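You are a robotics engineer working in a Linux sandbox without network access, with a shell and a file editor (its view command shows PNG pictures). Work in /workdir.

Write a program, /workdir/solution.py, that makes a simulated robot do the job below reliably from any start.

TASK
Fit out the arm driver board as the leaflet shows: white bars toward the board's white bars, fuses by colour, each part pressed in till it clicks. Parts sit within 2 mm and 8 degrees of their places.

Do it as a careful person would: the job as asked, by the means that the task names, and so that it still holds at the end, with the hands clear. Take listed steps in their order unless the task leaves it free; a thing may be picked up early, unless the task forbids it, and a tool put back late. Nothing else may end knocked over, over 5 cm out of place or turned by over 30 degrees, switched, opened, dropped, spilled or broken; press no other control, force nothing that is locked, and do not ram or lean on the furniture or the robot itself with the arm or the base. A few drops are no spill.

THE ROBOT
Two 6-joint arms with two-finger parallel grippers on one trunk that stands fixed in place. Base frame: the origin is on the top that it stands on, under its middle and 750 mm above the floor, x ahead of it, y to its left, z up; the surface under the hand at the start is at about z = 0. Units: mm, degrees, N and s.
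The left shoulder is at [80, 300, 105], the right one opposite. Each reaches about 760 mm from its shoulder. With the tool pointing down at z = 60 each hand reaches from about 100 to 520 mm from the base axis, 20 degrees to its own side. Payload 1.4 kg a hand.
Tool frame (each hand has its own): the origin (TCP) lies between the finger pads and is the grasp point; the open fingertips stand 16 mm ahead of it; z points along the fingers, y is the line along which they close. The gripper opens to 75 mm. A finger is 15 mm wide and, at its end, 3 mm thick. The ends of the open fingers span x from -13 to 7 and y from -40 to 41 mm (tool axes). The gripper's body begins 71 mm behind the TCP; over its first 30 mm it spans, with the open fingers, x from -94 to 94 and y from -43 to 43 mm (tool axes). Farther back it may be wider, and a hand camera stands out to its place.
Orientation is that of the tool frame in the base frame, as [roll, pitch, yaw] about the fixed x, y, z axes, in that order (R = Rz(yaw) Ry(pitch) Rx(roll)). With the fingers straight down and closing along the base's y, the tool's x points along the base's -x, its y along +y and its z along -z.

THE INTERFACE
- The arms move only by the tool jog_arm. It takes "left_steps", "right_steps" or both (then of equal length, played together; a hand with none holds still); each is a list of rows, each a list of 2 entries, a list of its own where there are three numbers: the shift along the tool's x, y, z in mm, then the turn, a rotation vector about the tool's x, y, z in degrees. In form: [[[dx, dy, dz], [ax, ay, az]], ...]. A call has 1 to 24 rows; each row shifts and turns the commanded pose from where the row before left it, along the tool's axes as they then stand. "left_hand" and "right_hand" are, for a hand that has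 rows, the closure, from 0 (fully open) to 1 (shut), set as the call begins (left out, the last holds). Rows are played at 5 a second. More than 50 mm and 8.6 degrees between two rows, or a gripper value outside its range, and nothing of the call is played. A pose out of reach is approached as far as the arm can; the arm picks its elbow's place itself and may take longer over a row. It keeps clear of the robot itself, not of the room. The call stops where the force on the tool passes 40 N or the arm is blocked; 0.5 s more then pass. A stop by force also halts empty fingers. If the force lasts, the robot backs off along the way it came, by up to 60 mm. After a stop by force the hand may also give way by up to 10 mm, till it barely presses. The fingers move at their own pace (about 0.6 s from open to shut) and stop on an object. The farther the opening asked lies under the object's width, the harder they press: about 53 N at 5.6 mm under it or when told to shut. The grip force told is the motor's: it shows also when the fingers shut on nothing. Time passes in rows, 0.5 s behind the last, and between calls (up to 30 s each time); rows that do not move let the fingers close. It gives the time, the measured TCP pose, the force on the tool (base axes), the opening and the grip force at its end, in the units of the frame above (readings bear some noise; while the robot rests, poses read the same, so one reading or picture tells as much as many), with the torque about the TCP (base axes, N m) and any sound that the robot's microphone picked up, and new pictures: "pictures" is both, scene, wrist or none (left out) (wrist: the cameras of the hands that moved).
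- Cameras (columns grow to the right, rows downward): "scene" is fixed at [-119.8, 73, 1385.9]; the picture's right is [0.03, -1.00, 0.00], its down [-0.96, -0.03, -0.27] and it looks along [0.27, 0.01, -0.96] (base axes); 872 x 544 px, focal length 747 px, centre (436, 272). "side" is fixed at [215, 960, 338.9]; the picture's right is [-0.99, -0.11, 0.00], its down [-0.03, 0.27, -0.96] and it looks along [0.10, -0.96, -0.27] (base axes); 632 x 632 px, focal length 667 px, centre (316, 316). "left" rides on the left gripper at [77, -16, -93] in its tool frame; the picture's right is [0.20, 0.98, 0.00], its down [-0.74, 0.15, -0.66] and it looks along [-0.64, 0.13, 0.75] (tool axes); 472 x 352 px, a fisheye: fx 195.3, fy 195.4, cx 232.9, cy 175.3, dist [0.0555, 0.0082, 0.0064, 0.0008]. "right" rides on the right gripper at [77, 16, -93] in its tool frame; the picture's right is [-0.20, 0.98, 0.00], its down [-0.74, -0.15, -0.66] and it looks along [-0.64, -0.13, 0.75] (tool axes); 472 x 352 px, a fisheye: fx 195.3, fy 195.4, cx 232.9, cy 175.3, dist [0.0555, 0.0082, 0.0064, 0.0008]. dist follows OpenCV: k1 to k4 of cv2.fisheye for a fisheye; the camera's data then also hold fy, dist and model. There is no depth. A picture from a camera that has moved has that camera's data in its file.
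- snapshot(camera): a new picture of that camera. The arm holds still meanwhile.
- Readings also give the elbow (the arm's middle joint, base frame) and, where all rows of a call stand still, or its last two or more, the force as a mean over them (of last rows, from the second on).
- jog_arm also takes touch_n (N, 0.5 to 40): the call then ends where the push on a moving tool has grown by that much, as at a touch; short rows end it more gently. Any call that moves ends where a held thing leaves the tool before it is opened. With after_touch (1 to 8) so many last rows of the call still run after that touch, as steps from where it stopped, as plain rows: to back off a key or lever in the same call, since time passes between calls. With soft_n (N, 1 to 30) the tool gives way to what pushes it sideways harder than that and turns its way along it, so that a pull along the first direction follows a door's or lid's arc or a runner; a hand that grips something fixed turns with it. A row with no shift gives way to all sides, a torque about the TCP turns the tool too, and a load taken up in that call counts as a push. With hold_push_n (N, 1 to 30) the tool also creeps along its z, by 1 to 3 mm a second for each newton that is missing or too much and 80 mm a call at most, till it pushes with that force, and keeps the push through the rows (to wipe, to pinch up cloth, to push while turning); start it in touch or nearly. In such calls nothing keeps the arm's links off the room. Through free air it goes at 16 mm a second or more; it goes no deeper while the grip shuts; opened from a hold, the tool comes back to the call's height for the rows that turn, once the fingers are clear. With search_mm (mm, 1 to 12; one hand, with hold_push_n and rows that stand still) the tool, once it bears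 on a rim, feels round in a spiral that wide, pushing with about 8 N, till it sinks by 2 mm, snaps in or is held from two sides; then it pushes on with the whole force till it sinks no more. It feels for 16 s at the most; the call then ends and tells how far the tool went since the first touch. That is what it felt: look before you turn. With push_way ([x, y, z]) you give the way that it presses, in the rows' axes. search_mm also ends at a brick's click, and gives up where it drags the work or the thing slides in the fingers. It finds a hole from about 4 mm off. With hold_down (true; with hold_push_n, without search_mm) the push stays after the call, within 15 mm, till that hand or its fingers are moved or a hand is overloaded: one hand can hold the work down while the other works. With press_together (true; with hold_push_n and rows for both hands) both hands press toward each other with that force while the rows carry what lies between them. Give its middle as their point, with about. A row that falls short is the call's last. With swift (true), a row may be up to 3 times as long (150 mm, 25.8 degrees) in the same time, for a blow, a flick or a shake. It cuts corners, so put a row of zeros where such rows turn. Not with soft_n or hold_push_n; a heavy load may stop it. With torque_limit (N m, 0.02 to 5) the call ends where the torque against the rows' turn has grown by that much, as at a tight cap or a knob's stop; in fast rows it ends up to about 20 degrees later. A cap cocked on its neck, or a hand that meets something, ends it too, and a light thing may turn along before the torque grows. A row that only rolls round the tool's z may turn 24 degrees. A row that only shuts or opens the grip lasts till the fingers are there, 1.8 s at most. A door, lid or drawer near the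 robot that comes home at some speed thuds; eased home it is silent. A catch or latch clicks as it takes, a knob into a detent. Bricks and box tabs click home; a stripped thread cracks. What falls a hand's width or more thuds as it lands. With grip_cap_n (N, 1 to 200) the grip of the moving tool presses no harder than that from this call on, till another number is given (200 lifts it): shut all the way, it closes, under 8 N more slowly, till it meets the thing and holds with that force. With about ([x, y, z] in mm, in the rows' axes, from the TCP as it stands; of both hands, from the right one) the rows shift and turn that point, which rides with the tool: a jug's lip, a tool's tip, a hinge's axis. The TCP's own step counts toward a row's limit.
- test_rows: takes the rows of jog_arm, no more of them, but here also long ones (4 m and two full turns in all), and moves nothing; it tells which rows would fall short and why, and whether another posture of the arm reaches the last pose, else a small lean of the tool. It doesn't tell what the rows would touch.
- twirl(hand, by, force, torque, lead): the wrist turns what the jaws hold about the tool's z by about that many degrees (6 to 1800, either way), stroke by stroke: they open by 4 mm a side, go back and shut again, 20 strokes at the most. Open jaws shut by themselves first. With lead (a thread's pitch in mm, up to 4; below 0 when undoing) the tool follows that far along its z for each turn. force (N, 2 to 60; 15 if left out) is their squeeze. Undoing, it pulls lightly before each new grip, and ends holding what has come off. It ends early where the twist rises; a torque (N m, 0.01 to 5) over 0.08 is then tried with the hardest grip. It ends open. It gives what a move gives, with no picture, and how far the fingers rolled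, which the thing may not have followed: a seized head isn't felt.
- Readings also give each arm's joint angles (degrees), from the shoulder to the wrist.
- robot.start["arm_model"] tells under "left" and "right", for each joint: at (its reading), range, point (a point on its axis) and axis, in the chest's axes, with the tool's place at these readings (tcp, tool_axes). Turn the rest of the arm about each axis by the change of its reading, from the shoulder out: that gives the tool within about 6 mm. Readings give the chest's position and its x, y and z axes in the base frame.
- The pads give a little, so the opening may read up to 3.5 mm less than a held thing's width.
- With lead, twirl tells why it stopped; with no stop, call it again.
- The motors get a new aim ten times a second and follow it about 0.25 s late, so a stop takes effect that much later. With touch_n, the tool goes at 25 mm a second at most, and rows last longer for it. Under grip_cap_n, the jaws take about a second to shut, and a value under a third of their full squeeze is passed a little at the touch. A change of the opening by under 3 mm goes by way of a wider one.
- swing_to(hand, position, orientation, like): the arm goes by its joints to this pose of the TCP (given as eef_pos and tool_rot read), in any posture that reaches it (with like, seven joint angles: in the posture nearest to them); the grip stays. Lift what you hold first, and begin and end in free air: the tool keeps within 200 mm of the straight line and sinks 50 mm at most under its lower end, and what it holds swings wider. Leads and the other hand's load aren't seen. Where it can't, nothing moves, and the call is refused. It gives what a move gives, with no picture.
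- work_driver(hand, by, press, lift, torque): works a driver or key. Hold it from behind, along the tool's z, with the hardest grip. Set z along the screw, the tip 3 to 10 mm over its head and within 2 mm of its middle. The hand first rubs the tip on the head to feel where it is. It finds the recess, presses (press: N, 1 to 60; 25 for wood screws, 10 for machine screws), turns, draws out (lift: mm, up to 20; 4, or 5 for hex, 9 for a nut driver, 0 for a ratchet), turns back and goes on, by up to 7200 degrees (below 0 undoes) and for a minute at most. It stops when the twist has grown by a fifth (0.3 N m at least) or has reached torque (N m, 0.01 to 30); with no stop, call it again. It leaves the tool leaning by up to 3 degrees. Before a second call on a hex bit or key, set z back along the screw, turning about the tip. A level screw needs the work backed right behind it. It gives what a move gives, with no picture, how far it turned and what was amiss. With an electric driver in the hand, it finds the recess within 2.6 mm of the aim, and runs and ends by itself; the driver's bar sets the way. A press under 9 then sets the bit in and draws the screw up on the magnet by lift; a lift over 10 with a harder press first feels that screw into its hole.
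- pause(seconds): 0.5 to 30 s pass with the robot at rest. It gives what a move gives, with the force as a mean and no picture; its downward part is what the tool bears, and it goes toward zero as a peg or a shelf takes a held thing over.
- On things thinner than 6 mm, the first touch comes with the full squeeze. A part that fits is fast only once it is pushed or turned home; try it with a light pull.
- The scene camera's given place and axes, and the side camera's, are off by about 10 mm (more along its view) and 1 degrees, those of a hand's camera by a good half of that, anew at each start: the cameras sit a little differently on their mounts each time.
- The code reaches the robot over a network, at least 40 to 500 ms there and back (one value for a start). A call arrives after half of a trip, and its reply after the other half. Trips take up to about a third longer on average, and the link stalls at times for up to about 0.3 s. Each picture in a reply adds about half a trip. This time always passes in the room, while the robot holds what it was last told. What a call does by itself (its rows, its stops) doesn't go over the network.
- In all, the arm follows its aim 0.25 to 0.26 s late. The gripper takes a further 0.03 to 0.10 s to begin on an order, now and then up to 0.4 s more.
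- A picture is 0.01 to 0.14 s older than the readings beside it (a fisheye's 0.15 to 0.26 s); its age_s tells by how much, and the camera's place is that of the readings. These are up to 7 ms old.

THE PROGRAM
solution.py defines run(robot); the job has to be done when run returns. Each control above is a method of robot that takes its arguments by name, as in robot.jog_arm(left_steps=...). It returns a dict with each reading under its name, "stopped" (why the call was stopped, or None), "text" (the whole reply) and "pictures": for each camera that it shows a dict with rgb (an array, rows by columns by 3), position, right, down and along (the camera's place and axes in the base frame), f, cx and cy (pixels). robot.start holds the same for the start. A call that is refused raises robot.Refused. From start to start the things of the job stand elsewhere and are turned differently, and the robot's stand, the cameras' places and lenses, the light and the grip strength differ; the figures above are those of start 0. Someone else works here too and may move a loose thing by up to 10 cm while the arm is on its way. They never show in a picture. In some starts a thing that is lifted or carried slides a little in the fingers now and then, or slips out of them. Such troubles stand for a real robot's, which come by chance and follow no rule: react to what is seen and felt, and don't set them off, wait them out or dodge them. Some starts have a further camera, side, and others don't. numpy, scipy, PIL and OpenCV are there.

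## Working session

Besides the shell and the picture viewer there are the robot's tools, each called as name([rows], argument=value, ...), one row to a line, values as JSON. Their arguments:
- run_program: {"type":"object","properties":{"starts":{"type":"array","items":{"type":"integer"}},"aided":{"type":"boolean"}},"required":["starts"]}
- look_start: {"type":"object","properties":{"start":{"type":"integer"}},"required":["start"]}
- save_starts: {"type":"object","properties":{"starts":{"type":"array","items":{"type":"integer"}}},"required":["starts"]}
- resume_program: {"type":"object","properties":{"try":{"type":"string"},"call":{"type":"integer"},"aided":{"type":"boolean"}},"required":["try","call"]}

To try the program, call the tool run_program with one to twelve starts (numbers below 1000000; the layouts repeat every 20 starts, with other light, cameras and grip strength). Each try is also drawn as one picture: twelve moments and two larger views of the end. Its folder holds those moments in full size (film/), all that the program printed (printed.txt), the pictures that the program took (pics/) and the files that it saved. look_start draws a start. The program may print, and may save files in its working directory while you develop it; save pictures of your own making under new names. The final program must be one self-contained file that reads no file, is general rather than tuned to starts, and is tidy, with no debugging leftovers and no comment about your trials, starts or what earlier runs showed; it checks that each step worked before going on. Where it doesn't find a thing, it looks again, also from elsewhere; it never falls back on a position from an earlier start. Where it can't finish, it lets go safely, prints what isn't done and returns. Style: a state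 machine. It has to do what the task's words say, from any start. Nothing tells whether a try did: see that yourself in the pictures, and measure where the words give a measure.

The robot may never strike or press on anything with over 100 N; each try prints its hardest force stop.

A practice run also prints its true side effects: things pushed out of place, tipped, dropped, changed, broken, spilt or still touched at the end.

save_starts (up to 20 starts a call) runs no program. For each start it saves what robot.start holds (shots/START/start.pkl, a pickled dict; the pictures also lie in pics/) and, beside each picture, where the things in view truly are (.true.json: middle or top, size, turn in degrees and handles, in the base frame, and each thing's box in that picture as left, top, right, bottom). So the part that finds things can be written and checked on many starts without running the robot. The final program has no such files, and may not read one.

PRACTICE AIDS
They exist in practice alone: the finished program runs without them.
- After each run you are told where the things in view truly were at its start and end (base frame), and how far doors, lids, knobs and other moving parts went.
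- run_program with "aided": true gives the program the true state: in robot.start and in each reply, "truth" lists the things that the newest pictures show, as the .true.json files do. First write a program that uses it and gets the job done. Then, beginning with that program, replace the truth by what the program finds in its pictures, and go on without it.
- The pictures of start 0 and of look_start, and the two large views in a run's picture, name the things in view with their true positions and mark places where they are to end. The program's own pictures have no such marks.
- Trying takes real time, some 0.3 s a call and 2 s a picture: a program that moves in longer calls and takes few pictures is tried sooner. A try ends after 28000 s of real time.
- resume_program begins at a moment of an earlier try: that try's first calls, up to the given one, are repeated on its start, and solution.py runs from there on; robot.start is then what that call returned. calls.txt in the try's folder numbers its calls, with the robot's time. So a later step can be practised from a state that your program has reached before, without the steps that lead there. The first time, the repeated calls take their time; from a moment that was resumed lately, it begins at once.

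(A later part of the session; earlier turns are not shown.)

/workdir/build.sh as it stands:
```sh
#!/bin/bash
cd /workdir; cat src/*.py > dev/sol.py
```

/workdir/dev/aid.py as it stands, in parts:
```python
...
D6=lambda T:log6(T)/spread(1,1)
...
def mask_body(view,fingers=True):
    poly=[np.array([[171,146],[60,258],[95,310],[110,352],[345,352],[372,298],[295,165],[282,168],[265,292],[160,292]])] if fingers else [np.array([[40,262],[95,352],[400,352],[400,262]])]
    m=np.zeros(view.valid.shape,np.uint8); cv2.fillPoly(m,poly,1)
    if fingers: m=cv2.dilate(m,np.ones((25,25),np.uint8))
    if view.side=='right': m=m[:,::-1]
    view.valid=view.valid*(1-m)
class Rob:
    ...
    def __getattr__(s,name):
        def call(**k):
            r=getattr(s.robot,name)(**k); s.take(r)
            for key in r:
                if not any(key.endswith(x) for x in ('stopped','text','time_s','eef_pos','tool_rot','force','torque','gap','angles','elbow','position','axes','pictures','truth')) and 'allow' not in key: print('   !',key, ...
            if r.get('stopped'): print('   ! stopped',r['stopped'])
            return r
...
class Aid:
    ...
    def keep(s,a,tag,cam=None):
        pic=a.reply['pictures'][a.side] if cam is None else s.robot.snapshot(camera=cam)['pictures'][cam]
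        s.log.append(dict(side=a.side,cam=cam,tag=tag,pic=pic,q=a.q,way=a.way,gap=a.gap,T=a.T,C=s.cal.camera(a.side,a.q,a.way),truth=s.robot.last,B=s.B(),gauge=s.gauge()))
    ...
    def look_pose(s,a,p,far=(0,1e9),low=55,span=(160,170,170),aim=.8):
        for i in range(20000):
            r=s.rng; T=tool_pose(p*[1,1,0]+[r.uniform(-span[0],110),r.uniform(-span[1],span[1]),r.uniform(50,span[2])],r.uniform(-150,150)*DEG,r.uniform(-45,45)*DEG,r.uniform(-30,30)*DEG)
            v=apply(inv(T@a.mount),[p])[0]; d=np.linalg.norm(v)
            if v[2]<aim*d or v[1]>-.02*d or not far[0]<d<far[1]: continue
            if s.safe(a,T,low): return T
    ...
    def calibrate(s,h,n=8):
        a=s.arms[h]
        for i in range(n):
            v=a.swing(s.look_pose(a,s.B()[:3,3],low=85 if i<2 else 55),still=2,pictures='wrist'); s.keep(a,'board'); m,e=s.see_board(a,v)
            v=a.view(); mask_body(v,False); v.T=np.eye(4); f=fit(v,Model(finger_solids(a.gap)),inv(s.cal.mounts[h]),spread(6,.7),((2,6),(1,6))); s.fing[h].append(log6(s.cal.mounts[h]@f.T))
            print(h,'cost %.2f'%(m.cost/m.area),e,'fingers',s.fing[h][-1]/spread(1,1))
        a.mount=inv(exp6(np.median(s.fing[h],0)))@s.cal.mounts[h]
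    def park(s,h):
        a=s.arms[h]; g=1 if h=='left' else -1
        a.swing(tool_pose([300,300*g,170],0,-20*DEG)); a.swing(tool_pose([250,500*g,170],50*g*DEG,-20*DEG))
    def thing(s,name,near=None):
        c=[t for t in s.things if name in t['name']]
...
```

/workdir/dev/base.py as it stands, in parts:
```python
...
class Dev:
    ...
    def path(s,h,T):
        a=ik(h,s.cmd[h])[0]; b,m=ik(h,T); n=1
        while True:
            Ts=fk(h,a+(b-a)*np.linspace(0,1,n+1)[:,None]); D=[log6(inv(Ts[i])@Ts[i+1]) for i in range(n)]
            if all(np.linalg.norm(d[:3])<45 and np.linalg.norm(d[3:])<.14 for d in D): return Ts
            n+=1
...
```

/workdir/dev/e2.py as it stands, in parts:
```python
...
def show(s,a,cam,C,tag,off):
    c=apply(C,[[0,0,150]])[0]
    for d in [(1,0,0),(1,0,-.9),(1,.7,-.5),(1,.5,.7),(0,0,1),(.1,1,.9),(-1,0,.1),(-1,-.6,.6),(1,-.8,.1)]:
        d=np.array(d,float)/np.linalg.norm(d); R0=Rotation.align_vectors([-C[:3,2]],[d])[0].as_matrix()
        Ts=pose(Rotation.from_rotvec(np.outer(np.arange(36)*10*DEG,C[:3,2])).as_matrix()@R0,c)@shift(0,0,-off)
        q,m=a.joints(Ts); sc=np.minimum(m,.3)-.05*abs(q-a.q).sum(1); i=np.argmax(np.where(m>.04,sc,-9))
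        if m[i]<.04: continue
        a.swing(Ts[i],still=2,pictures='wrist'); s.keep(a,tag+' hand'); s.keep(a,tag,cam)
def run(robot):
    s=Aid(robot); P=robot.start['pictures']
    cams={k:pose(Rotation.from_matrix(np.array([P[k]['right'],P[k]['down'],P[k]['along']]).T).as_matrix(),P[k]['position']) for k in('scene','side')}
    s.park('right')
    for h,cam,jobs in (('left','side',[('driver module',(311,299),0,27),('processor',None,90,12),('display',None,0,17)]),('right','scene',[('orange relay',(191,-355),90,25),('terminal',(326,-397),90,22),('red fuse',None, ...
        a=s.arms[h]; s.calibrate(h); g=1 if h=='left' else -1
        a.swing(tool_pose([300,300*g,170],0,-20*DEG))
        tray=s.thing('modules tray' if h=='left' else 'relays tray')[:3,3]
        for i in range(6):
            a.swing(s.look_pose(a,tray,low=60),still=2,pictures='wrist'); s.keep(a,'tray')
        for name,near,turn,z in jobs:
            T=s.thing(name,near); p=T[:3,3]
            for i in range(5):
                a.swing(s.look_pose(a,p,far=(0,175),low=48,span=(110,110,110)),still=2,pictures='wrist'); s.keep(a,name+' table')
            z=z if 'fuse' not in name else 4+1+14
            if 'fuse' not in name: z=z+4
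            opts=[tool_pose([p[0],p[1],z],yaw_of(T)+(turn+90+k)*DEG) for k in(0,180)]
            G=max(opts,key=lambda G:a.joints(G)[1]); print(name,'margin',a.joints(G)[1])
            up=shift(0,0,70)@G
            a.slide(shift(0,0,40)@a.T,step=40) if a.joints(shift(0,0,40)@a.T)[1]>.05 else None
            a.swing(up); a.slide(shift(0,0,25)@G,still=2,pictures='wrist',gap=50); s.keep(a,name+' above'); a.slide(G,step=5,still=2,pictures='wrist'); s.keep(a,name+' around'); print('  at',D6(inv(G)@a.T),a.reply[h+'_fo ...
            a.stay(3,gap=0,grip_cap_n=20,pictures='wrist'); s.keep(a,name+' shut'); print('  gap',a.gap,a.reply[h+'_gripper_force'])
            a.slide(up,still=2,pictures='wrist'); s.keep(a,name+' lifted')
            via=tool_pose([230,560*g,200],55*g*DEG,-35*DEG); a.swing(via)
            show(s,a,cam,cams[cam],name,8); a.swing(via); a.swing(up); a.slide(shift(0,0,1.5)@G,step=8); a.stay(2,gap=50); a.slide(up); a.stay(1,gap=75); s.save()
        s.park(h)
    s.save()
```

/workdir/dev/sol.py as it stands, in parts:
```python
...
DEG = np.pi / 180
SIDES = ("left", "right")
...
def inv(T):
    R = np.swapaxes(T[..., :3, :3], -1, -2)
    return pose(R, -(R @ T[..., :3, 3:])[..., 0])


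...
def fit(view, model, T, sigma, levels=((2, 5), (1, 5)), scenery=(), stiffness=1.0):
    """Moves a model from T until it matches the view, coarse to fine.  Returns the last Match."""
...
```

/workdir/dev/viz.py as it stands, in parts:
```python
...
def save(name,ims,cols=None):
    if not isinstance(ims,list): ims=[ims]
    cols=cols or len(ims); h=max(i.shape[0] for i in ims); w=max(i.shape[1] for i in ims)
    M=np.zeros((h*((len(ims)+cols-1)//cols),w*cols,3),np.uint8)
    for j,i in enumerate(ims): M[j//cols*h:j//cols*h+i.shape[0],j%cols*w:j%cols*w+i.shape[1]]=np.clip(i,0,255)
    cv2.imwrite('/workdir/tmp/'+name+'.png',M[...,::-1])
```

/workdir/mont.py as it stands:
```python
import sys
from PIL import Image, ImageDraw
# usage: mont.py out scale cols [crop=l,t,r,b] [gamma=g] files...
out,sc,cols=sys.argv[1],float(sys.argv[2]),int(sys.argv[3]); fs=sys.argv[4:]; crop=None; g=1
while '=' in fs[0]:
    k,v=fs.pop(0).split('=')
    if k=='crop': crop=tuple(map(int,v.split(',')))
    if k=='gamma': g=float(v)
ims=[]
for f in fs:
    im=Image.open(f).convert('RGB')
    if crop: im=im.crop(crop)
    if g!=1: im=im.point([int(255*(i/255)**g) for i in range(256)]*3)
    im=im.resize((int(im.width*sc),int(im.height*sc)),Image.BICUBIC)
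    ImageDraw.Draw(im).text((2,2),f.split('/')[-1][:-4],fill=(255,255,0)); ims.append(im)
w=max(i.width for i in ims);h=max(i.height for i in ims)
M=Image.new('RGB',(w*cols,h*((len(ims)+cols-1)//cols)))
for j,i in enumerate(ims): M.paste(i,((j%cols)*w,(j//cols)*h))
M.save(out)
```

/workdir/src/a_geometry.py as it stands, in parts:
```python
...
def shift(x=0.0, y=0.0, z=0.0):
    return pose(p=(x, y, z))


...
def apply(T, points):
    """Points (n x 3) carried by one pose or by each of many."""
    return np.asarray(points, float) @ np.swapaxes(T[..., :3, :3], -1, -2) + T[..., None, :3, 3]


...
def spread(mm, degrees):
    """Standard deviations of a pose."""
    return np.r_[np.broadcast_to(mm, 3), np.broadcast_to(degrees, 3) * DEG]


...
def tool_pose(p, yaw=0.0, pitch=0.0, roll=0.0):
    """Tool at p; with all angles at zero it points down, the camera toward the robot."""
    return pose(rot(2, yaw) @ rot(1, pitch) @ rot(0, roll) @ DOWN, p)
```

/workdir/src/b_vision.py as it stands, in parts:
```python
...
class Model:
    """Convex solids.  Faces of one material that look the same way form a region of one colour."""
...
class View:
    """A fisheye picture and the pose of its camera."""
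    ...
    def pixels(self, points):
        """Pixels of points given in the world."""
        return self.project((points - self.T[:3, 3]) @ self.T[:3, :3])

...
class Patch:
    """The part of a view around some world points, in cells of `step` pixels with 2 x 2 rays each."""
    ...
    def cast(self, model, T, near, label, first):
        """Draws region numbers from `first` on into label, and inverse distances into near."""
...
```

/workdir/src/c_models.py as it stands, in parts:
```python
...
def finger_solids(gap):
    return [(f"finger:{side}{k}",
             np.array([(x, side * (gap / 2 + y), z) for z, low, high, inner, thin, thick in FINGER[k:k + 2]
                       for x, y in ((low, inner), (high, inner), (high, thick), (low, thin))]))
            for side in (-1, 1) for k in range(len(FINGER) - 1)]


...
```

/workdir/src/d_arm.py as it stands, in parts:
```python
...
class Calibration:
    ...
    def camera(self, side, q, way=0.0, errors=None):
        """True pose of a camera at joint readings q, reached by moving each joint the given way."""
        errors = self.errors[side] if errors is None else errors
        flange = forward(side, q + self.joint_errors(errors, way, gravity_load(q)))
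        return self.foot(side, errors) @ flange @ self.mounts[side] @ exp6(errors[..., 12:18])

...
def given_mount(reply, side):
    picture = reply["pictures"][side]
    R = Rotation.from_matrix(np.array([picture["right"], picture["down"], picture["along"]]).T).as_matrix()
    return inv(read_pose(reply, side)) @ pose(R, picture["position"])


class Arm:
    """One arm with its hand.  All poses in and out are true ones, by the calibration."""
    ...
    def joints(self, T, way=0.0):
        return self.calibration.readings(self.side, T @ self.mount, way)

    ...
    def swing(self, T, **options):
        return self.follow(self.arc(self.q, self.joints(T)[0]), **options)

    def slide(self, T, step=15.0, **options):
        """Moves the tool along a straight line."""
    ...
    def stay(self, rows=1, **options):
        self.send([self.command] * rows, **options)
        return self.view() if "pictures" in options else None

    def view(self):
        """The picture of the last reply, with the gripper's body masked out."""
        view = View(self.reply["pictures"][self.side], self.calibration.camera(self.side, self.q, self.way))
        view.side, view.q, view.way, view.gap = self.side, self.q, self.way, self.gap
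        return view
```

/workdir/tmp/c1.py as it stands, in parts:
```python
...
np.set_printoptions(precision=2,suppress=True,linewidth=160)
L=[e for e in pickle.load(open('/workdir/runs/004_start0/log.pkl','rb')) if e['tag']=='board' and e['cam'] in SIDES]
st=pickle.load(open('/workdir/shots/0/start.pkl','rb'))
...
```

run_program(starts=[2], aided=true)

```text
start 2: the program crashed; ended at 216 s after 74 calls; force stops 0; side effects: none; picture: runs/005_start2/film.png
truly, at the start (base frame, mm): arm driver board middle [313.0, -55.0, 13.0], turned -100.0 degrees; purple driver module middle [337.0, 58.0, 12.0], turned -91.0 degrees; purple driver module middle [180.0, -68.0, 14.0], turned -137.0 degrees; purple driver module middle [311.0, 299.0, 18.0], turned -180.0 degrees; purple driver module middle [260.0, 193.0, 19.0], turned 169.0 degrees; black processor module middle [476.0, 144.0, 12.0], turned -119.0 degrees; blue display module middle [422.0, 348.0, 13.0], turned -17.0 degrees; orange relay middle [480.0, -14.0, 17.0], turned 120.0 degrees; green terminal plug middle [444.0, -206.0, 16.0], turned -13.0 degrees; orange relay middle [191.0, -355.0, 17.0], turned 115.0 degrees; green terminal plug middle [326.0, -397.0, 16.0], turned -90.0 degrees; red fuse middle [235.0, -342.0, 6.0], turned 83.0 degrees; blue fuse middle [217.0, -427.0, 11.0], turned 90.0 degrees; yellow fuse middle [185.0, -250.0, 2.0], turned 38.0 degrees; fuses and relays tray middle [360.0, -325.0, 21.0], turned -90.0 degrees; modules tray middle [360.0, 225.0, 21.0], turned -90.0 degrees
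truly, at the end (base frame, mm): arm driver board middle [313.0, -55.0, 13.0], turned -100.0 degrees; purple driver module middle [337.0, 58.0, 12.0], turned -91.0 degrees; purple driver module middle [180.0, -68.0, 14.0], turned -137.0 degrees; purple driver module middle [299.0, 295.0, 18.0], turned 177.0 degrees; purple driver module middle [258.0, 194.0, 19.0], turned 169.0 degrees; black processor module middle [475.0, 148.0, 12.0], turned -125.0 degrees; blue display module middle [421.0, 347.0, 13.0], turned -17.0 degrees; orange relay middle [480.0, -14.0, 17.0], turned 120.0 degrees; green terminal plug middle [444.0, -206.0, 16.0], turned -13.0 degrees; orange relay middle [191.0, -355.0, 17.0], turned 115.0 degrees; green terminal plug middle [326.0, -397.0, 16.0], turned -90.0 degrees; red fuse middle [235.0, -342.0, 6.0], turned 83.0 degrees; blue fuse middle [217.0, -427.0, 11.0], turned 90.0 degrees; yellow fuse middle [185.0, -250.0, 2.0], turned 38.0 degrees; modules tray middle [358.0, 225.0, 21.0], turned -90.0 degrees; red plug middle [250.0, -598.0, 10.0], turned -180.0 degrees
left cost 0.89 [15.33 -3.37 12.44  2.47 -2.1  -2.29] fingers [ 0.85  1.49 -3.14  3.25 -2.58  0.76]
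left cost 0.80 [-6.83 -3.26  0.55 -1.08  1.42  0.11] fingers [-1.28  1.85 -2.95  4.23 -5.51  0.36]
left cost 0.42 [13.57  3.98  1.04 -1.09 -1.32 -1.09] fingers [-4.74  0.84  2.06 -3.64 -0.4  -7.45]
left cost 0.67 [ 3.35 -0.29  2.43 -0.23 -0.45 -0.21] fingers [-1.85  0.87 -1.03  3.49 -3.62 -1.69]
left cost 0.49 [-0.66  0.17  1.31 -0.06  0.11 -0.15] fingers [ 0.3  -1.9  -0.97 -4.19 -3.63 -9.73]
left cost 0.44 [-1.22  1.77  0.02 -0.25 -0.35  0.27] fingers [  2.69  -1.76  -1.31  -6.71  -2.81 -11.58]
left cost 0.82 [ 2.07  0.27  0.48 -0.01  0.51  0.04] fingers [ 2.17 -0.3  -0.45 -2.79 -1.19 -7.67]
left cost 0.84 [1.54 1.99 0.49 0.44 0.04 0.  ] fingers [ 0.46  1.14 -2.82  2.9  -0.43  0.95]
driver module margin 0.6057508427480027
  at [-1.15 -0.46 -0.87 -0.25 -0.27  0.12] [0.4, -1.6, 2.0]
  gap 16.4 17.1
   ! taken : 
   ! taken : 
   ! taken : 
   ! taken : 
processor margin 0.3539159714549717
  at [ 0.62 -3.36 -8.12  0.96  0.73 -0.2 ] [6.5, -0.8, 10.3]
  gap 15.4 15.9
   ! taken : 
   ! taken : 
   ! taken : 
   ! taken : 
Traceback (most recent call last):
  File "/workdir/dev/e2.py", line 23, in run
    a.swing(s.look_pose(a,p,far=(0,175),low=48,span=(110,110,110)),still=2,pictures='wrist'); s.keep(a,name+' table')
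    ~~~~~~~^^^^^^^^^^^^^^^^^^^^^^^^^^^^^^^^^^^^^^^^^^^^^^^^^^^^^^^^^^^^^^^^^^^^^^^^^^^^^^^^^
  File "/workdir/dev/sol.py", line 685, in swing
    return self.follow(self.arc(self.q, self.joints(T)[0]), **options)
                                        ~~~~~~~~~~~^^^
  File "/workdir/dev/sol.py", line 632, in joints
    return self.calibration.readings(self.side, T @ self.mount, way)
                                                ~~^~~~~~~~~~~~
ValueError: matmul: Input operand 0 does not have enough dimensions (has 0, gufunc core with signature (n?,k),(k,m?)->(n?,m?) requires 1)
```

```bash
cd /workdir; ls runs/005_start2/pics | grep png | tr '\n' ' '; cat > tmp/sh.py <<'E'
import sys,pickle; sys.path.insert(0,'/workdir/dev')
import sol,numpy as np,cv2,re
# usage: sh.py run regex scale cols [crop l,t,r,b]
L=pickle.load(open(sys.argv[1]+'/log.pkl','rb'))[0]; sc=float(sys.argv[3]); cols=int(sys.argv[4]); ims=[]
for i,e in enumerate(L):
    if re.search(sys.argv[2],f"{i} {e['tag']}"):
        im=e['pic']['rgb']
        if len(sys.argv)>5:
            l,t,r,b=map(int,sys.argv[5].split(',')); im=im[t:b,l:r]
        im=cv2.resize((255*(im/255.)**.8).astype(np.uint8),None,fx=sc,fy=sc,interpolation=cv2.INTER_CUBIC); cv2.putText(im,f"{i} {e['tag']}",(2,12),0,.45,(255,255,0)); ims.append(im)
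from viz import save
save('a',ims,cols); print(len(ims))
E
python tmp/sh.py runs/005_start2 'above|around|shut|lifted' 0.85 4
```

```text
000_left.png 000_right.png 000_scene.png 000_side.png 006_left.png 007_left.png 009_left.png 010_left.png 012_left.png 013_left.png 015_left.png 016_left.png 019_left.png 021_left.png 022_left.png 024_left.png 025_left.png 029_left.png 030_left.png 031_left.png 033_left.png 034_left.png 036_left.png 040_left.png 042_left.png 043_left.png 045_left.png 048_left.png 049_side.png 051_left.png 052_side.png 053_left.png 055_side.png 056_left.png 058_side.png 068_left.png 070_left.png 071_left.png 072_left.png 074_left.png 079_left.png 080_left.png 081_left.png 083_left.png 085_left.png 087_side.png 088_left.png 089_side.png 090_left.png 091_side.png 092_left.png 094_side.png 8
```

View /workdir/tmp/a.png

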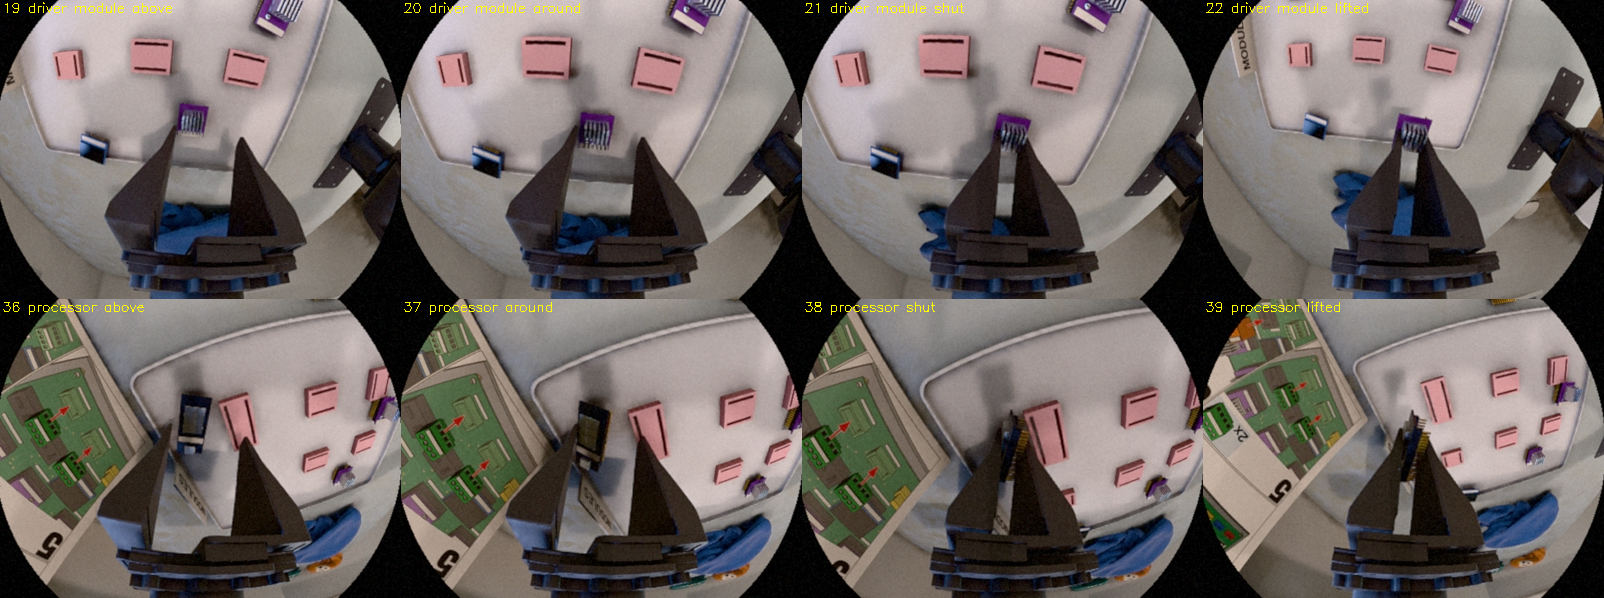

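```bash
cd /workdir; export OMP_NUM_THREADS=1 OPENBLAS_NUM_THREADS=1; cat >> dev/aid.py <<'E'
def showm(m,sc=3,gamma=.8):
    I=m.patch.image; a=np.hstack([np.clip(I,0,1)**gamma,np.clip(I-m.rest,0,1)**gamma,np.clip(.5+2*m.detail*m.patch.valid[...,None],0,1)])*255
    return cv2.resize(a,None,fx=sc,fy=sc,interpolation=cv2.INTER_NEAREST)
def mkview(e,cal=None):
    v=View(e['pic'],e['C'] if cal is None else cal.camera(e['side'],e['q'],e['way'])); v.side,v.q,v.way,v.gap=e['side'],e['q'],e['way'],e['gap']; return v
E
cat > tmp/f2.py <<'E'
import sys; sys.path.insert(0,'/workdir/dev')
from aid import *
from viz import save
L,cal,mt=pickle.load(open('/workdir/runs/005_start2/log.pkl','rb'))
L0=[e for e in pickle.load(open('/workdir/runs/004_start0/log.pkl','rb')) if e['tag']=='board' and e['cam'] in SIDES]
st=pickle.load(open('/workdir/shots/0/start.pkl','rb'))
sets=[('left',[e['pic'] for e in L[:8]],cal.mounts['left']),('left',[e['pic'] for e in L[8:19]],cal.mounts['left'])]+[(h,[e['pic'] for e in L0 if e['cam']==h][k:k+10],given_mount(st,h)) for h in SIDES for k in(0,10)]
print(cal.errors['left'][12:18]/spread(1,1))
ims=[]
for h,P,M0 in sets:
    pic=dict(P[0]); pic['rgb']=np.mean([p['rgb'] for p in P],0); v=View(pic,np.eye(4)); v.side=h; mask_body(v,False)
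    for sg in (.7,.05):
        f=fit(v,Model(finger_solids(75)),inv(M0),spread(6,sg),((3,8),(2,6),(1,8))); print(h,sg,D6(M0@f.T),'mount err',D6(inv(M0)@inv(f.T)),'cost %.2f'%(f.cost/f.area))
    ims.append(showm(f,1.6))
save('a',ims[::2],1)
E
python tmp/f2.py; python mont.py tmp/b.png 0.8 4 crop=100,100,532,532 runs/005_start2/pics/0[4-9]*side.png
```

```text
[-6.83  0.61  2.35 -0.02  0.29  0.63]
left 0.7 [ 3.53  6.42 -4.68  0.23 -0.45  0.16] mount err [-7.71 -0.65  5.    0.39  0.35  0.09] cost 0.17
left 0.05 [ 3.56  6.4  -4.54  0.13 -0.18  0.02] mount err [-7.25 -1.03  4.89  0.15  0.13  0.09] cost 0.18
left 0.7 [ 3.55  6.34 -4.61  0.2  -0.32  0.02] mount err [-7.36 -0.83  4.95  0.27  0.21  0.16] cost 0.13
left 0.05 [ 3.6   6.32 -4.56  0.14 -0.15 -0.06] mount err [-7.11 -1.07  4.93  0.12  0.09  0.16] cost 0.13
left 0.7 [ 5.42 -0.95 -6.37 -0.38 -0.49  0.3 ] mount err [-0.15  1.06  8.45  0.55 -0.   -0.4 ] cost 0.15
left 0.05 [ 5.53 -1.03 -6.31 -0.32 -0.16  0.17] mount err [ 0.08  0.53  8.47  0.23 -0.1  -0.32] cost 0.15
left 0.7 [ 5.4  -1.01 -6.35 -0.38 -0.39  0.15] mount err [ 0.15  0.88  8.42  0.46 -0.12 -0.31] cost 0.15
left 0.05 [ 5.51 -1.04 -6.34 -0.3  -0.18  0.15] mount err [ 0.1   0.52  8.48  0.24 -0.1  -0.28] cost 0.16
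right 0.7 [-0.18 -2.49 -1.29 -1.21  0.06 -1.3 ] mount err [ 6.06 -2.    0.66 -0.31 -1.73  0.21] cost 0.27
right 0.05 [-2.37 -3.42  3.35  0.29 -0.18 -0.12] mount err [ 2.62  0.46 -4.51  0.23  0.11  0.26] cost 0.15
right 0.7 [ 1.54 -0.42 -4.55 -1.72  1.28 -0.05] mount err [ 2.95 -5.24  4.45 -1.6  -1.1  -0.9 ] cost 0.21
right 0.05 [ 0.89 -1.02 -5.2  -0.69  0.2   0.22] mount err [ 1.84 -3.62  4.38 -0.33 -0.33 -0.59] cost 0.28
```

View /workdir/tmp/a.png

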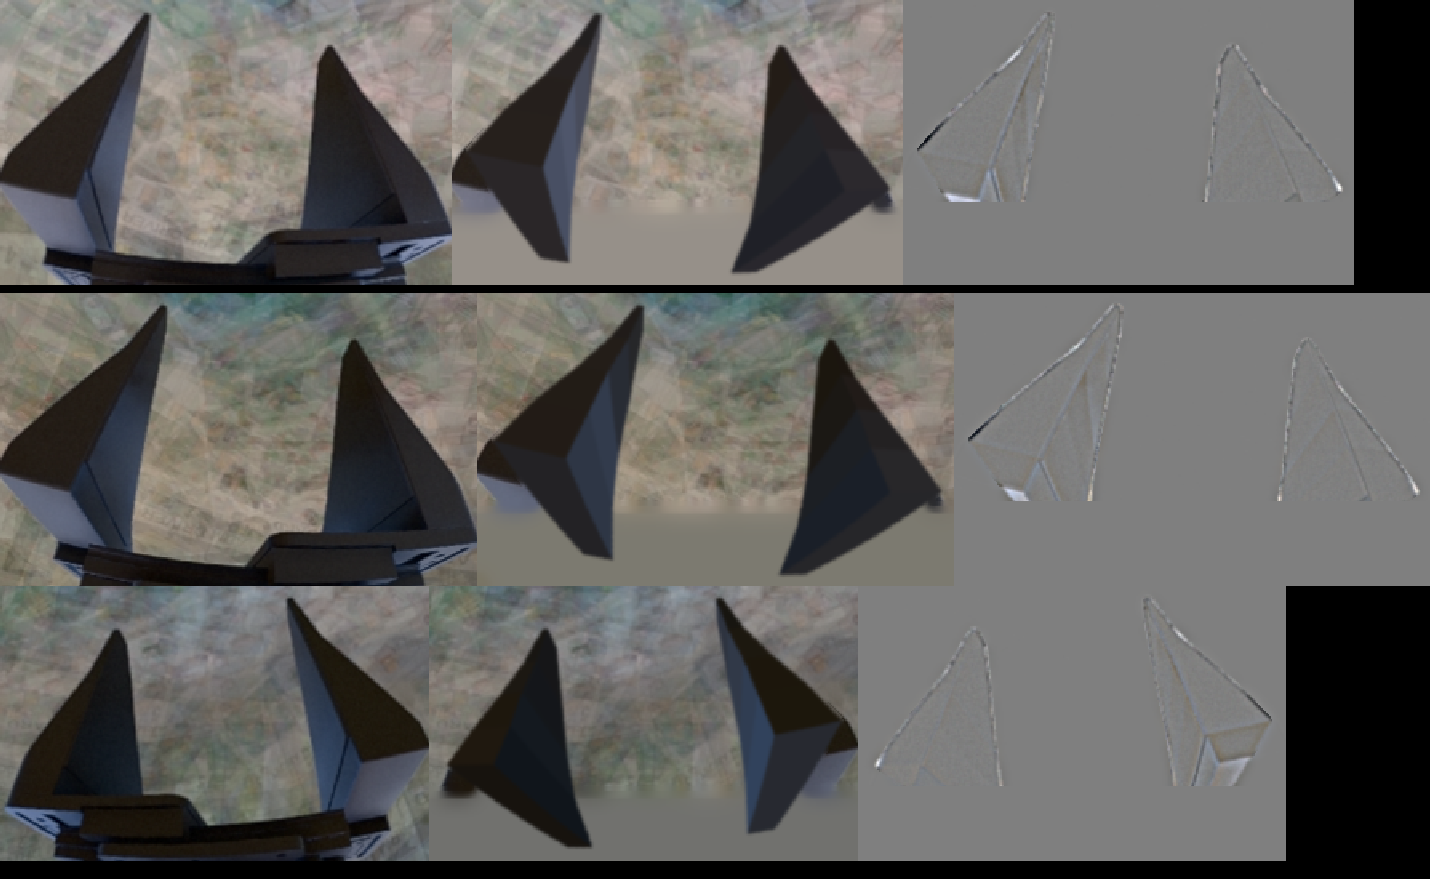

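View /workdir/tmp/b.png

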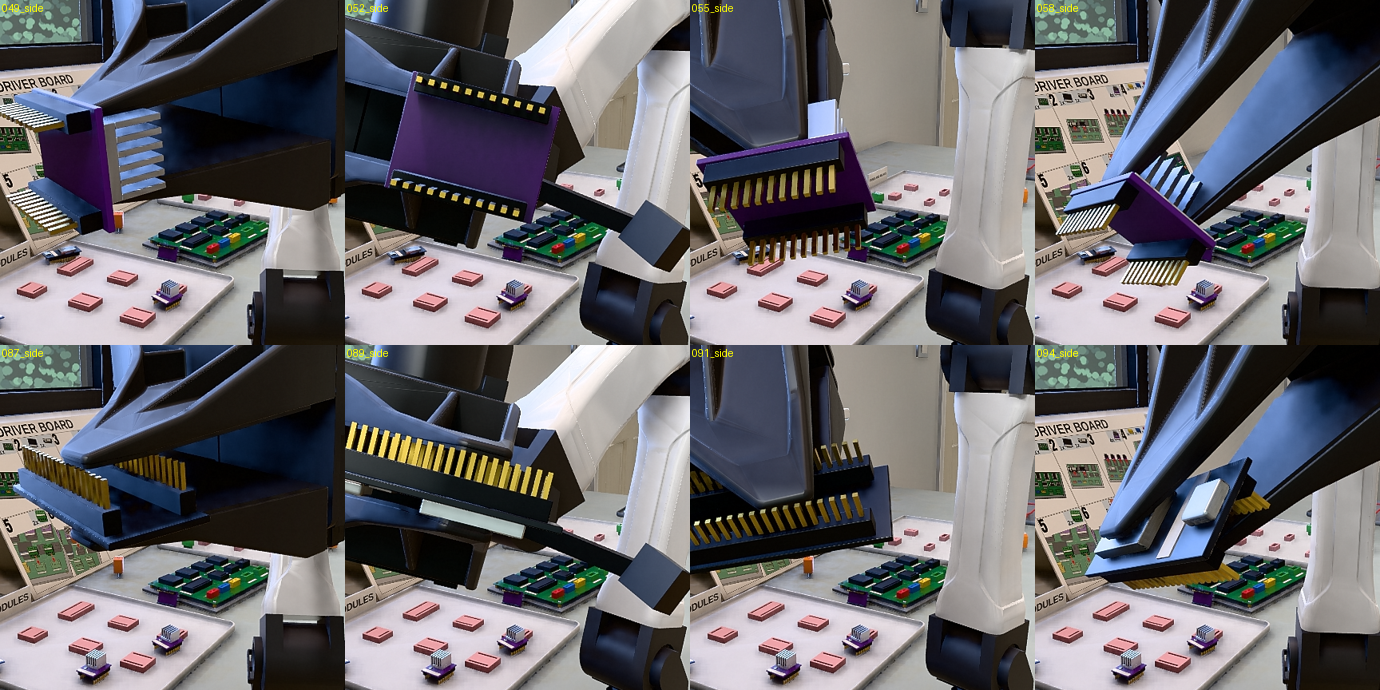

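```bash
cd /workdir; export OMP_NUM_THREADS=1 OPENBLAS_NUM_THREADS=1; python - <<'E'
s=open('src/d_arm.py').read()
s=s.replace('''    def view(self):
        """The picture of the last reply, with the gripper's body masked out."""
        view = View(self.reply["pictures"][self.side], self.calibration.camera(self.side, self.q, self.way))
        view.side, view.q, view.way, view.gap = self.side, self.q, self.way, self.gap
        return view
''','''    def view(self):
        """The picture of the last reply, with the gripper's body masked out."""
        view = View(self.reply["pictures"][self.side], self.calibration.camera(self.side, self.q, self.way))
        view.side, view.q, view.way, view.gap = self.side, self.q, self.way, self.gap
        return view

    def find_fingers(self, views):
        """Measures the camera's mount from the open fingers, which alone stay sharp in the mean of many views."""
        mean = View(dict(self.reply["pictures"][self.side], rgb=255 * np.mean([v.image for v in views], 0)), self.mount)
        fingers = Model(finger_solids(views[0].gap))
        mean.valid[int(mean.pixels(np.array([(6.0, y, -40.0) for y in (-55, 55)]))[:, 1].min()):] = 0
        offsets = np.vstack([np.zeros(3), 7 * np.eye(3), -7 * np.eye(3)])
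        rough = min((fit(mean, fingers, shift(*offset), spread(8, 0.02), ((3, 8), (2, 5))) for offset in offsets),
                    key=lambda match: match.cost / match.area)
        self.mount = inv(fit(mean, fingers, rough.T, spread(4, 0.1), ((1, 10),)).T) @ self.mount
''')
open('src/d_arm.py','w').write(s)
s=open('dev/aid.py').read()
a=s.index("            v=a.view(); mask_body(v,False)"); b=s.index("    def park")
s=s[:a]+'''            views.append(a.view()); print(h,'cost %.2f'%(m.cost/m.area),e)
        a.find_fingers(views); print('mount',D6(inv(s.cal.mounts[h])@a.mount),'kin',s.cal.errors[h][12:18]/spread(1,1))
'''+s[b:]
s=s.replace("        a=s.arms[h]\n        for i in range(n):","        a=s.arms[h]; views=[]\n        for i in range(n):").replace("'pictures','truth'))","'pictures','truth','taken'))")
open('dev/aid.py','w').write(s)
E
./build.sh; cat > tmp/f2.py <<'E'
import sys; sys.path.insert(0,'/workdir/dev')
from aid import *
L,cal,mt=pickle.load(open('/workdir/runs/005_start2/log.pkl','rb'))
L0=[e for e in pickle.load(open('/workdir/runs/004_start0/log.pkl','rb')) if e['tag']=='board' and e['cam'] in SIDES]
st=pickle.load(open('/workdir/shots/0/start.pkl','rb'))
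sets=[('left',[e['pic'] for e in L[:8]],cal.mounts['left']),('left',[e['pic'] for e in L[8:19]],cal.mounts['left'])]+[(h,[e['pic'] for e in L0 if e['cam']==h][k:k+8],given_mount(st,h)) for h in SIDES for k in(0,10,20,30)]
for h,P,M0 in sets:
    a=Arm.__new__(Arm); a.side=h; a.mount=M0; a.reply={'pictures':{h:P[0]}}; V=[View(p,M0) for p in P]; V[0].gap=75; t=time.time()
    a.find_fingers(V); print(h,D6(inv(M0)@a.mount),'tip in cam',apply(inv(a.mount),[[0,0,14]]),'%.1f'%(time.time()-t))
E
python tmp/f2.py
```

```text
left [-7.34 -1.2   4.7   0.04  0.17  0.08] tip in cam [[  7.67  -9.67 129.09]] 0.8
left [-6.94 -1.21  4.67  0.05  0.03  0.18] tip in cam [[  7.56  -9.67 129.11]] 0.8
left [ 0.16  0.4   8.29  0.17 -0.13 -0.38] tip in cam [[ -0.2  -11.88 124.9 ]] 0.8
left [-5.39  8.24 -2.66  0.19  0.34 -0.02] tip in cam [[  4.18 -19.62 135.91]] 0.8
left [ 0.15  0.4   8.34  0.16 -0.12 -0.34] tip in cam [[ -0.22 -11.9  124.85]] 0.7
left [ 0.11  0.38  8.31  0.16 -0.11 -0.37] tip in cam [[ -0.19 -11.88 124.88]] 0.8
right [ 2.63  0.42 -4.87  0.19  0.11  0.34] tip in cam [[ -2.96 -10.93 137.34]] 0.7
right [ 2.74  0.51 -4.91  0.22  0.07  0.32] tip in cam [[ -2.96 -10.94 137.38]] 0.7
right [ 2.65  0.52 -4.97  0.2   0.12  0.28] tip in cam [[ -2.98 -10.99 137.44]] 0.7
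right [ 2.68  0.38 -4.88  0.16  0.1   0.34] tip in cam [[ -2.97 -10.94 137.35]] 0.7
```

```bash
cd /workdir; export OMP_NUM_THREADS=1 OPENBLAS_NUM_THREADS=1; python - <<'E'
s=open('src/d_arm.py').read()
a=s.index("        offsets = np.vstack([np.zeros(3), 7"); b=s.index("        self.mount = inv(fit(mean")
s=s[:a]+'''        patch = Patch(mean, fingers.points, 40, 2)
        light = patch.image.sum(-1)
        dark = np.clip(0.55 - light / np.percentile(light[patch.valid > 0.9], 60), -0.3, 0.3) * patch.valid

        def overlap(T):
            near, label = patch.near.copy(), patch.label.copy()
            patch.cast(fingers, T, near, label, 1)
            return dark.ravel()[patch.cell[label > 0]].sum()

        best = np.eye(4)
        for step in (8, 5, 3, 2, 1):
            best = max((best @ shift(*way) for way in itertools.product((-step, 0, step), repeat=3)), key=overlap)
'''+s[b:]
s=s.replace("fit(mean, fingers, rough.T, spread(4, 0.1), ((1, 10),))","fit(mean, fingers, best, spread(4, 0.1), ((2, 5), (1, 10)))")
open('src/d_arm.py','w').write(s)
s=open('dev/e2.py').read()
s=s.replace("c=apply(C,[[0,0,150]])[0]","c=apply(C,[[0,0,185]])[0]")
s=s.replace("a.swing(s.look_pose(a,p,far=(0,175),low=48,span=(110,110,110)),still=2,pictures='wrist'); s.keep(a,name+' table')","V=s.look_pose(a,p,far=(0,170),low=48,span=(110,110,110))\n                if V is not None: a.swing(V,still=2,pictures='wrist'); s.keep(a,name+' table')")
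s=s.replace("for i in range(20000)","for i in range(4000)")
s=s.replace("('driver module',(311,299),0,27),('processor',None,90,12),('display',None,0,17)","('driver module',(311,299),0,28),('processor',None,90,14),('display',None,0,16)")
s=s.replace("('orange relay',(191,-355),90,25),('terminal',(326,-397),90,22)","('orange relay',(191,-355),90,30),('terminal',(326,-397),90,28)").replace("z=z if 'fuse' not in name else 4+1+14","z=z if 'fuse' not in name else 4+14")
s=s.replace("a.slide(shift(0,0,25)@G,still=2,pictures='wrist',gap=50)","a.slide(shift(0,0,25)@G,still=2,pictures='wrist',gap=40 if 'display' not in name else 48)")
s=s.replace("a.stay(2,gap=50)","a.stay(2,gap=a.gap+10)").replace("(1,-.8,.1)]","(1,-.8,.1),(1,0,.5),(.6,1,0),(.6,-1,-.2),(-1,.5,-.2)]")
s=s.replace("            a.slide(shift(0,0,40)@a.T,step=40) if a.joints(shift(0,0,40)@a.T)[1]>.05 else None\n","            a.swing(tool_pose([300,300*g,170],0,-20*DEG))\n")
open('dev/e2.py','w').write(s)
s=open('dev/aid.py').read().replace("range(20000)","range(8000)"); open('dev/aid.py','w').write(s)
E
./build.sh; python tmp/f2.py
```

```text
left [-7.37 -1.24  4.71  0.03  0.18  0.07] tip in cam [[  7.67  -9.67 129.08]] 0.4
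left [-6.93 -1.24  4.66  0.03  0.03  0.19] tip in cam [[  7.56  -9.68 129.11]] 0.3
left [ 0.12  0.38  8.3   0.15 -0.12 -0.38] tip in cam [[ -0.19 -11.9  124.88]] 0.3
left [ 0.1   0.36  8.26  0.15 -0.11 -0.3 ] tip in cam [[ -0.22 -11.88 124.92]] 0.3
left [ 0.14  0.41  8.34  0.16 -0.12 -0.35] tip in cam [[ -0.21 -11.9  124.84]] 0.4
left [ 0.14  0.4   8.29  0.16 -0.12 -0.37] tip in cam [[ -0.2  -11.88 124.9 ]] 0.3
right [ 2.63  0.42 -4.9   0.18  0.12  0.35] tip in cam [[ -2.97 -10.93 137.36]] 0.3
right [ 2.73  0.48 -4.92  0.2   0.07  0.31] tip in cam [[ -2.95 -10.95 137.39]] 0.4
right [ 2.66  0.52 -4.96  0.2   0.12  0.28] tip in cam [[ -2.98 -10.99 137.43]] 0.3
right [ 2.66  0.37 -4.9   0.16  0.1   0.34] tip in cam [[ -2.96 -10.94 137.36]] 0.3
```

run_program(starts=[2], aided=true)

```text
start 2: the program crashed; ended at 274 s after 94 calls; force stops 0; side effects: hub tray a is still touched; hub screen is still touched; picture: runs/006_start2/film.png
truly, at the start (base frame, mm): arm driver board middle [313.0, -55.0, 13.0], turned -100.0 degrees; purple driver module middle [337.0, 58.0, 12.0], turned -91.0 degrees; purple driver module middle [180.0, -68.0, 14.0], turned -137.0 degrees; purple driver module middle [311.0, 299.0, 18.0], turned -180.0 degrees; purple driver module middle [260.0, 193.0, 19.0], turned 169.0 degrees; black processor module middle [476.0, 144.0, 12.0], turned -119.0 degrees; blue display module middle [422.0, 348.0, 13.0], turned -17.0 degrees; orange relay middle [480.0, -14.0, 17.0], turned 120.0 degrees; green terminal plug middle [444.0, -206.0, 16.0], turned -13.0 degrees; orange relay middle [191.0, -355.0, 17.0], turned 115.0 degrees; green terminal plug middle [326.0, -397.0, 16.0], turned -90.0 degrees; red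 fuse middle [235.0, -342.0, 6.0], turned 83.0 degrees; blue fuse middle [217.0, -427.0, 11.0], turned 90.0 degrees; yellow fuse middle [185.0, -250.0, 2.0], turned 38.0 degrees; fuses and relays tray middle [360.0, -325.0, 21.0], turned -90.0 degrees; modules tray middle [360.0, 225.0, 21.0], turned -90.0 degrees
truly, at the end (base frame, mm): arm driver board middle [313.0, -55.0, 13.0], turned -100.0 degrees; purple driver module middle [337.0, 58.0, 12.0], turned -91.0 degrees; purple driver module middle [180.0, -68.0, 14.0], turned -137.0 degrees; purple driver module middle [305.0, 295.0, 18.0], turned -179.0 degrees; purple driver module middle [261.0, 193.0, 19.0], turned 169.0 degrees; black processor module middle [475.0, 145.0, 12.0], turned -120.0 degrees; blue display module middle [413.0, 346.0, 22.0], turned 84.0 degrees; orange relay middle [480.0, -14.0, 17.0], turned 120.0 degrees; green terminal plug middle [444.0, -206.0, 16.0], turned -13.0 degrees; orange relay middle [191.0, -355.0, 17.0], turned 115.0 degrees; green terminal plug middle [326.0, -397.0, 16.0], turned -90.0 degrees; red fuse middle [235.0, -342.0, 6.0], turned 83.0 degrees; blue fuse middle [217.0, -427.0, 11.0], turned 90.0 degrees; yellow fuse middle [185.0, -250.0, 2.0], turned 38.0 degrees; modules tray middle [361.0, 225.0, 21.0], turned -90.0 degrees; red plug middle [250.0, -598.0, 10.0], turned -180.0 degrees
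left cost 0.89 [15.33 -3.37 12.44  2.47 -2.1  -2.29]
left cost 0.80 [-6.71 -3.29  0.22 -1.03  1.44  0.03]
left cost 0.42 [12.96  3.69  0.98 -1.33 -1.22 -0.97]
left cost 0.69 [ 2.79  0.17  2.43 -0.2  -0.45 -0.08]
left cost 0.50 [-0.5   0.2   0.8  -0.03  0.05 -0.13]
left cost 0.43 [-0.99  1.1   0.08 -0.36 -0.34  0.2 ]
left cost 0.83 [ 2.05 -0.05  0.49  0.03  0.48  0.04]
left cost 0.85 [1.03 2.4  0.81 0.47 0.09 0.03]
mount [-7.32 -1.23  4.9   0.06  0.17  0.07] kin [-6.96  1.25  2.23  0.06  0.32  0.66]
driver module margin 0.6184422724746157
  at [-0.04  0.12 -1.48  0.12  0.05  0.16] [0.6, 0.1, 1.3]
  gap 16.1 16.0
processor margin 0.3823009081143798
  at [-2.06 -0.05 -8.13 -0.26 -0.28 -0.22] [2.8, -3.6, 8.1]
  gap 23.4 17.6
display margin 0.5733113941341232
  at [-1.28 -1.05 -6.71  0.37 -0.26 -0.1 ] [1.1, 1.9, 7.6]
   ! stopped in row 3 (left hand) : the held thing left the tool; the commanded pose is now the measured one
   ! stopped stopped in row 3 (left hand): the held thing left the tool; the commanded pose is now the measured one
Traceback (most recent call last):
  File "/workdir/dev/e2.py", line 32, in run
    a.stay(3,gap=0,grip_cap_n=20,pictures='wrist'); s.keep(a,name+' shut'); print('  gap',a.gap,a.reply[h+'_gripper_force'])
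    ~~~~~~^^^^^^^^^^^^^^^^^^^^^^^^^^^^^^^^^^^^^^^^
  File "/workdir/dev/sol.py", line 697, in stay
    self.send([self.command] * rows, **options)
    ~~~~~~~~~^^^^^^^^^^^^^^^^^^^^^^^^^^^^^^^^^^
  File "/workdir/dev/sol.py", line 658, in send
    raise Stopped(self.reply["stopped"])
sol.Stopped: stopped in row 3 (left hand): the held thing left the tool; the commanded pose is now the measured one
```

```bash
cd /workdir; ls runs/006_start2/pics | grep png | tail -12| tr '\n' ' '; python tmp/sh.py runs/006_start2 'above|around|shut|lifted' 1.3 4 100,20,400,260; python mont.py tmp/b.png 1.3 4 crop=100,20,400,260 $(ls runs/006_start2/pics/*left.png | tail -4)
```

```text
095_left.png 096_side.png 099_left.png 100_side.png 110_left.png 112_left.png 114_left.png 115_left.png 117_left.png 120_left.png 121_left.png 122_left.png 8
```

View /workdir/tmp/a.png

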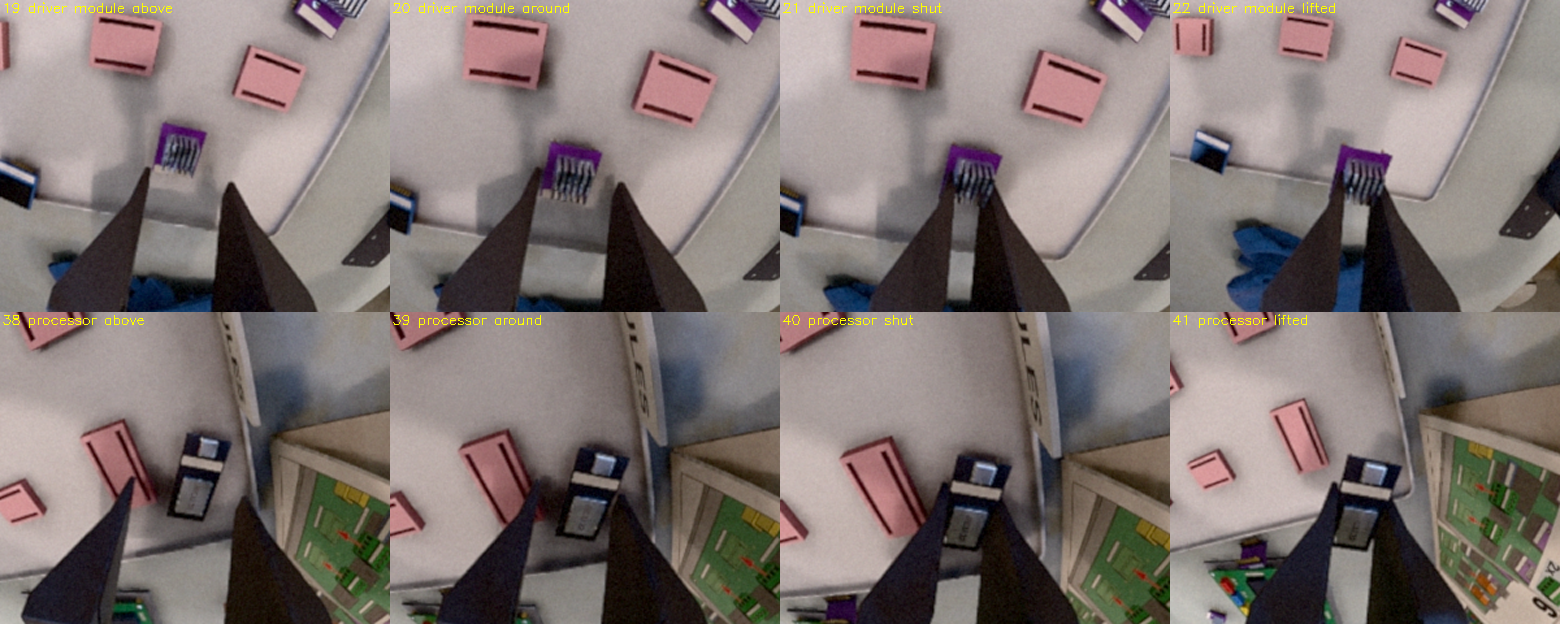

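View /workdir/tmp/b.png

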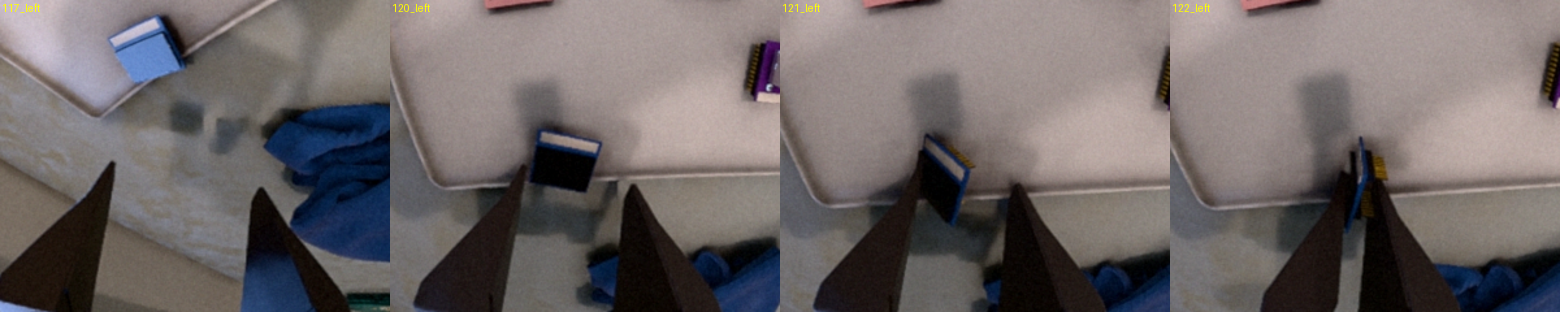

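```bash
cd /workdir; python - <<'E'
import sys,pickle; sys.path.insert(0,'/workdir/dev')
from aid import *
from viz import save,project
L=pickle.load(open('runs/006_start2/log.pkl','rb'))[0]; ims=[]
for i,e in enumerate(L):
    if e['cam']=='side':
        im=e['pic']['rgb'][130:500,130:500]; im=cv2.resize((255*(im/255.)**.75).astype(np.uint8),None,fx=1.08,fy=1.08,interpolation=cv2.INTER_CUBIC); cv2.putText(im,str(i),(2,12),0,.45,(255,255,0)); ims.append(im)
save('a',ims,4); ims=[]
for i,e in enumerate(L):
    if 'table' in e['tag']:
        t=[t for t in e['truth'] if e['tag'].split()[0] in t['name'] and 'board' not in t['name'] and ('driver' not in t['name'] or t['centre'][1]>280)][0]; b=t['box']; c=int((b[0]+b[2])/2),int((b[1]+b[3])/2)
        im=np.pad(e['pic']['rgb'],((50,50),(50,50),(0,0)))[c[1]+10:c[1]+90,c[0]+10:c[0]+90]; im=cv2.resize((255*(im/255.)**.75).astype(np.uint8),None,fx=4,fy=4,interpolation=cv2.INTER_CUBIC); cv2.putText(im,str(i),(2,12),0,.45,(255,255,0)); ims.append(im)
save('b',ims,5)
E
```

```text
Traceback (most recent call last):
  File "<stdin>", line 11, in <module>
KeyError: 'box'
```

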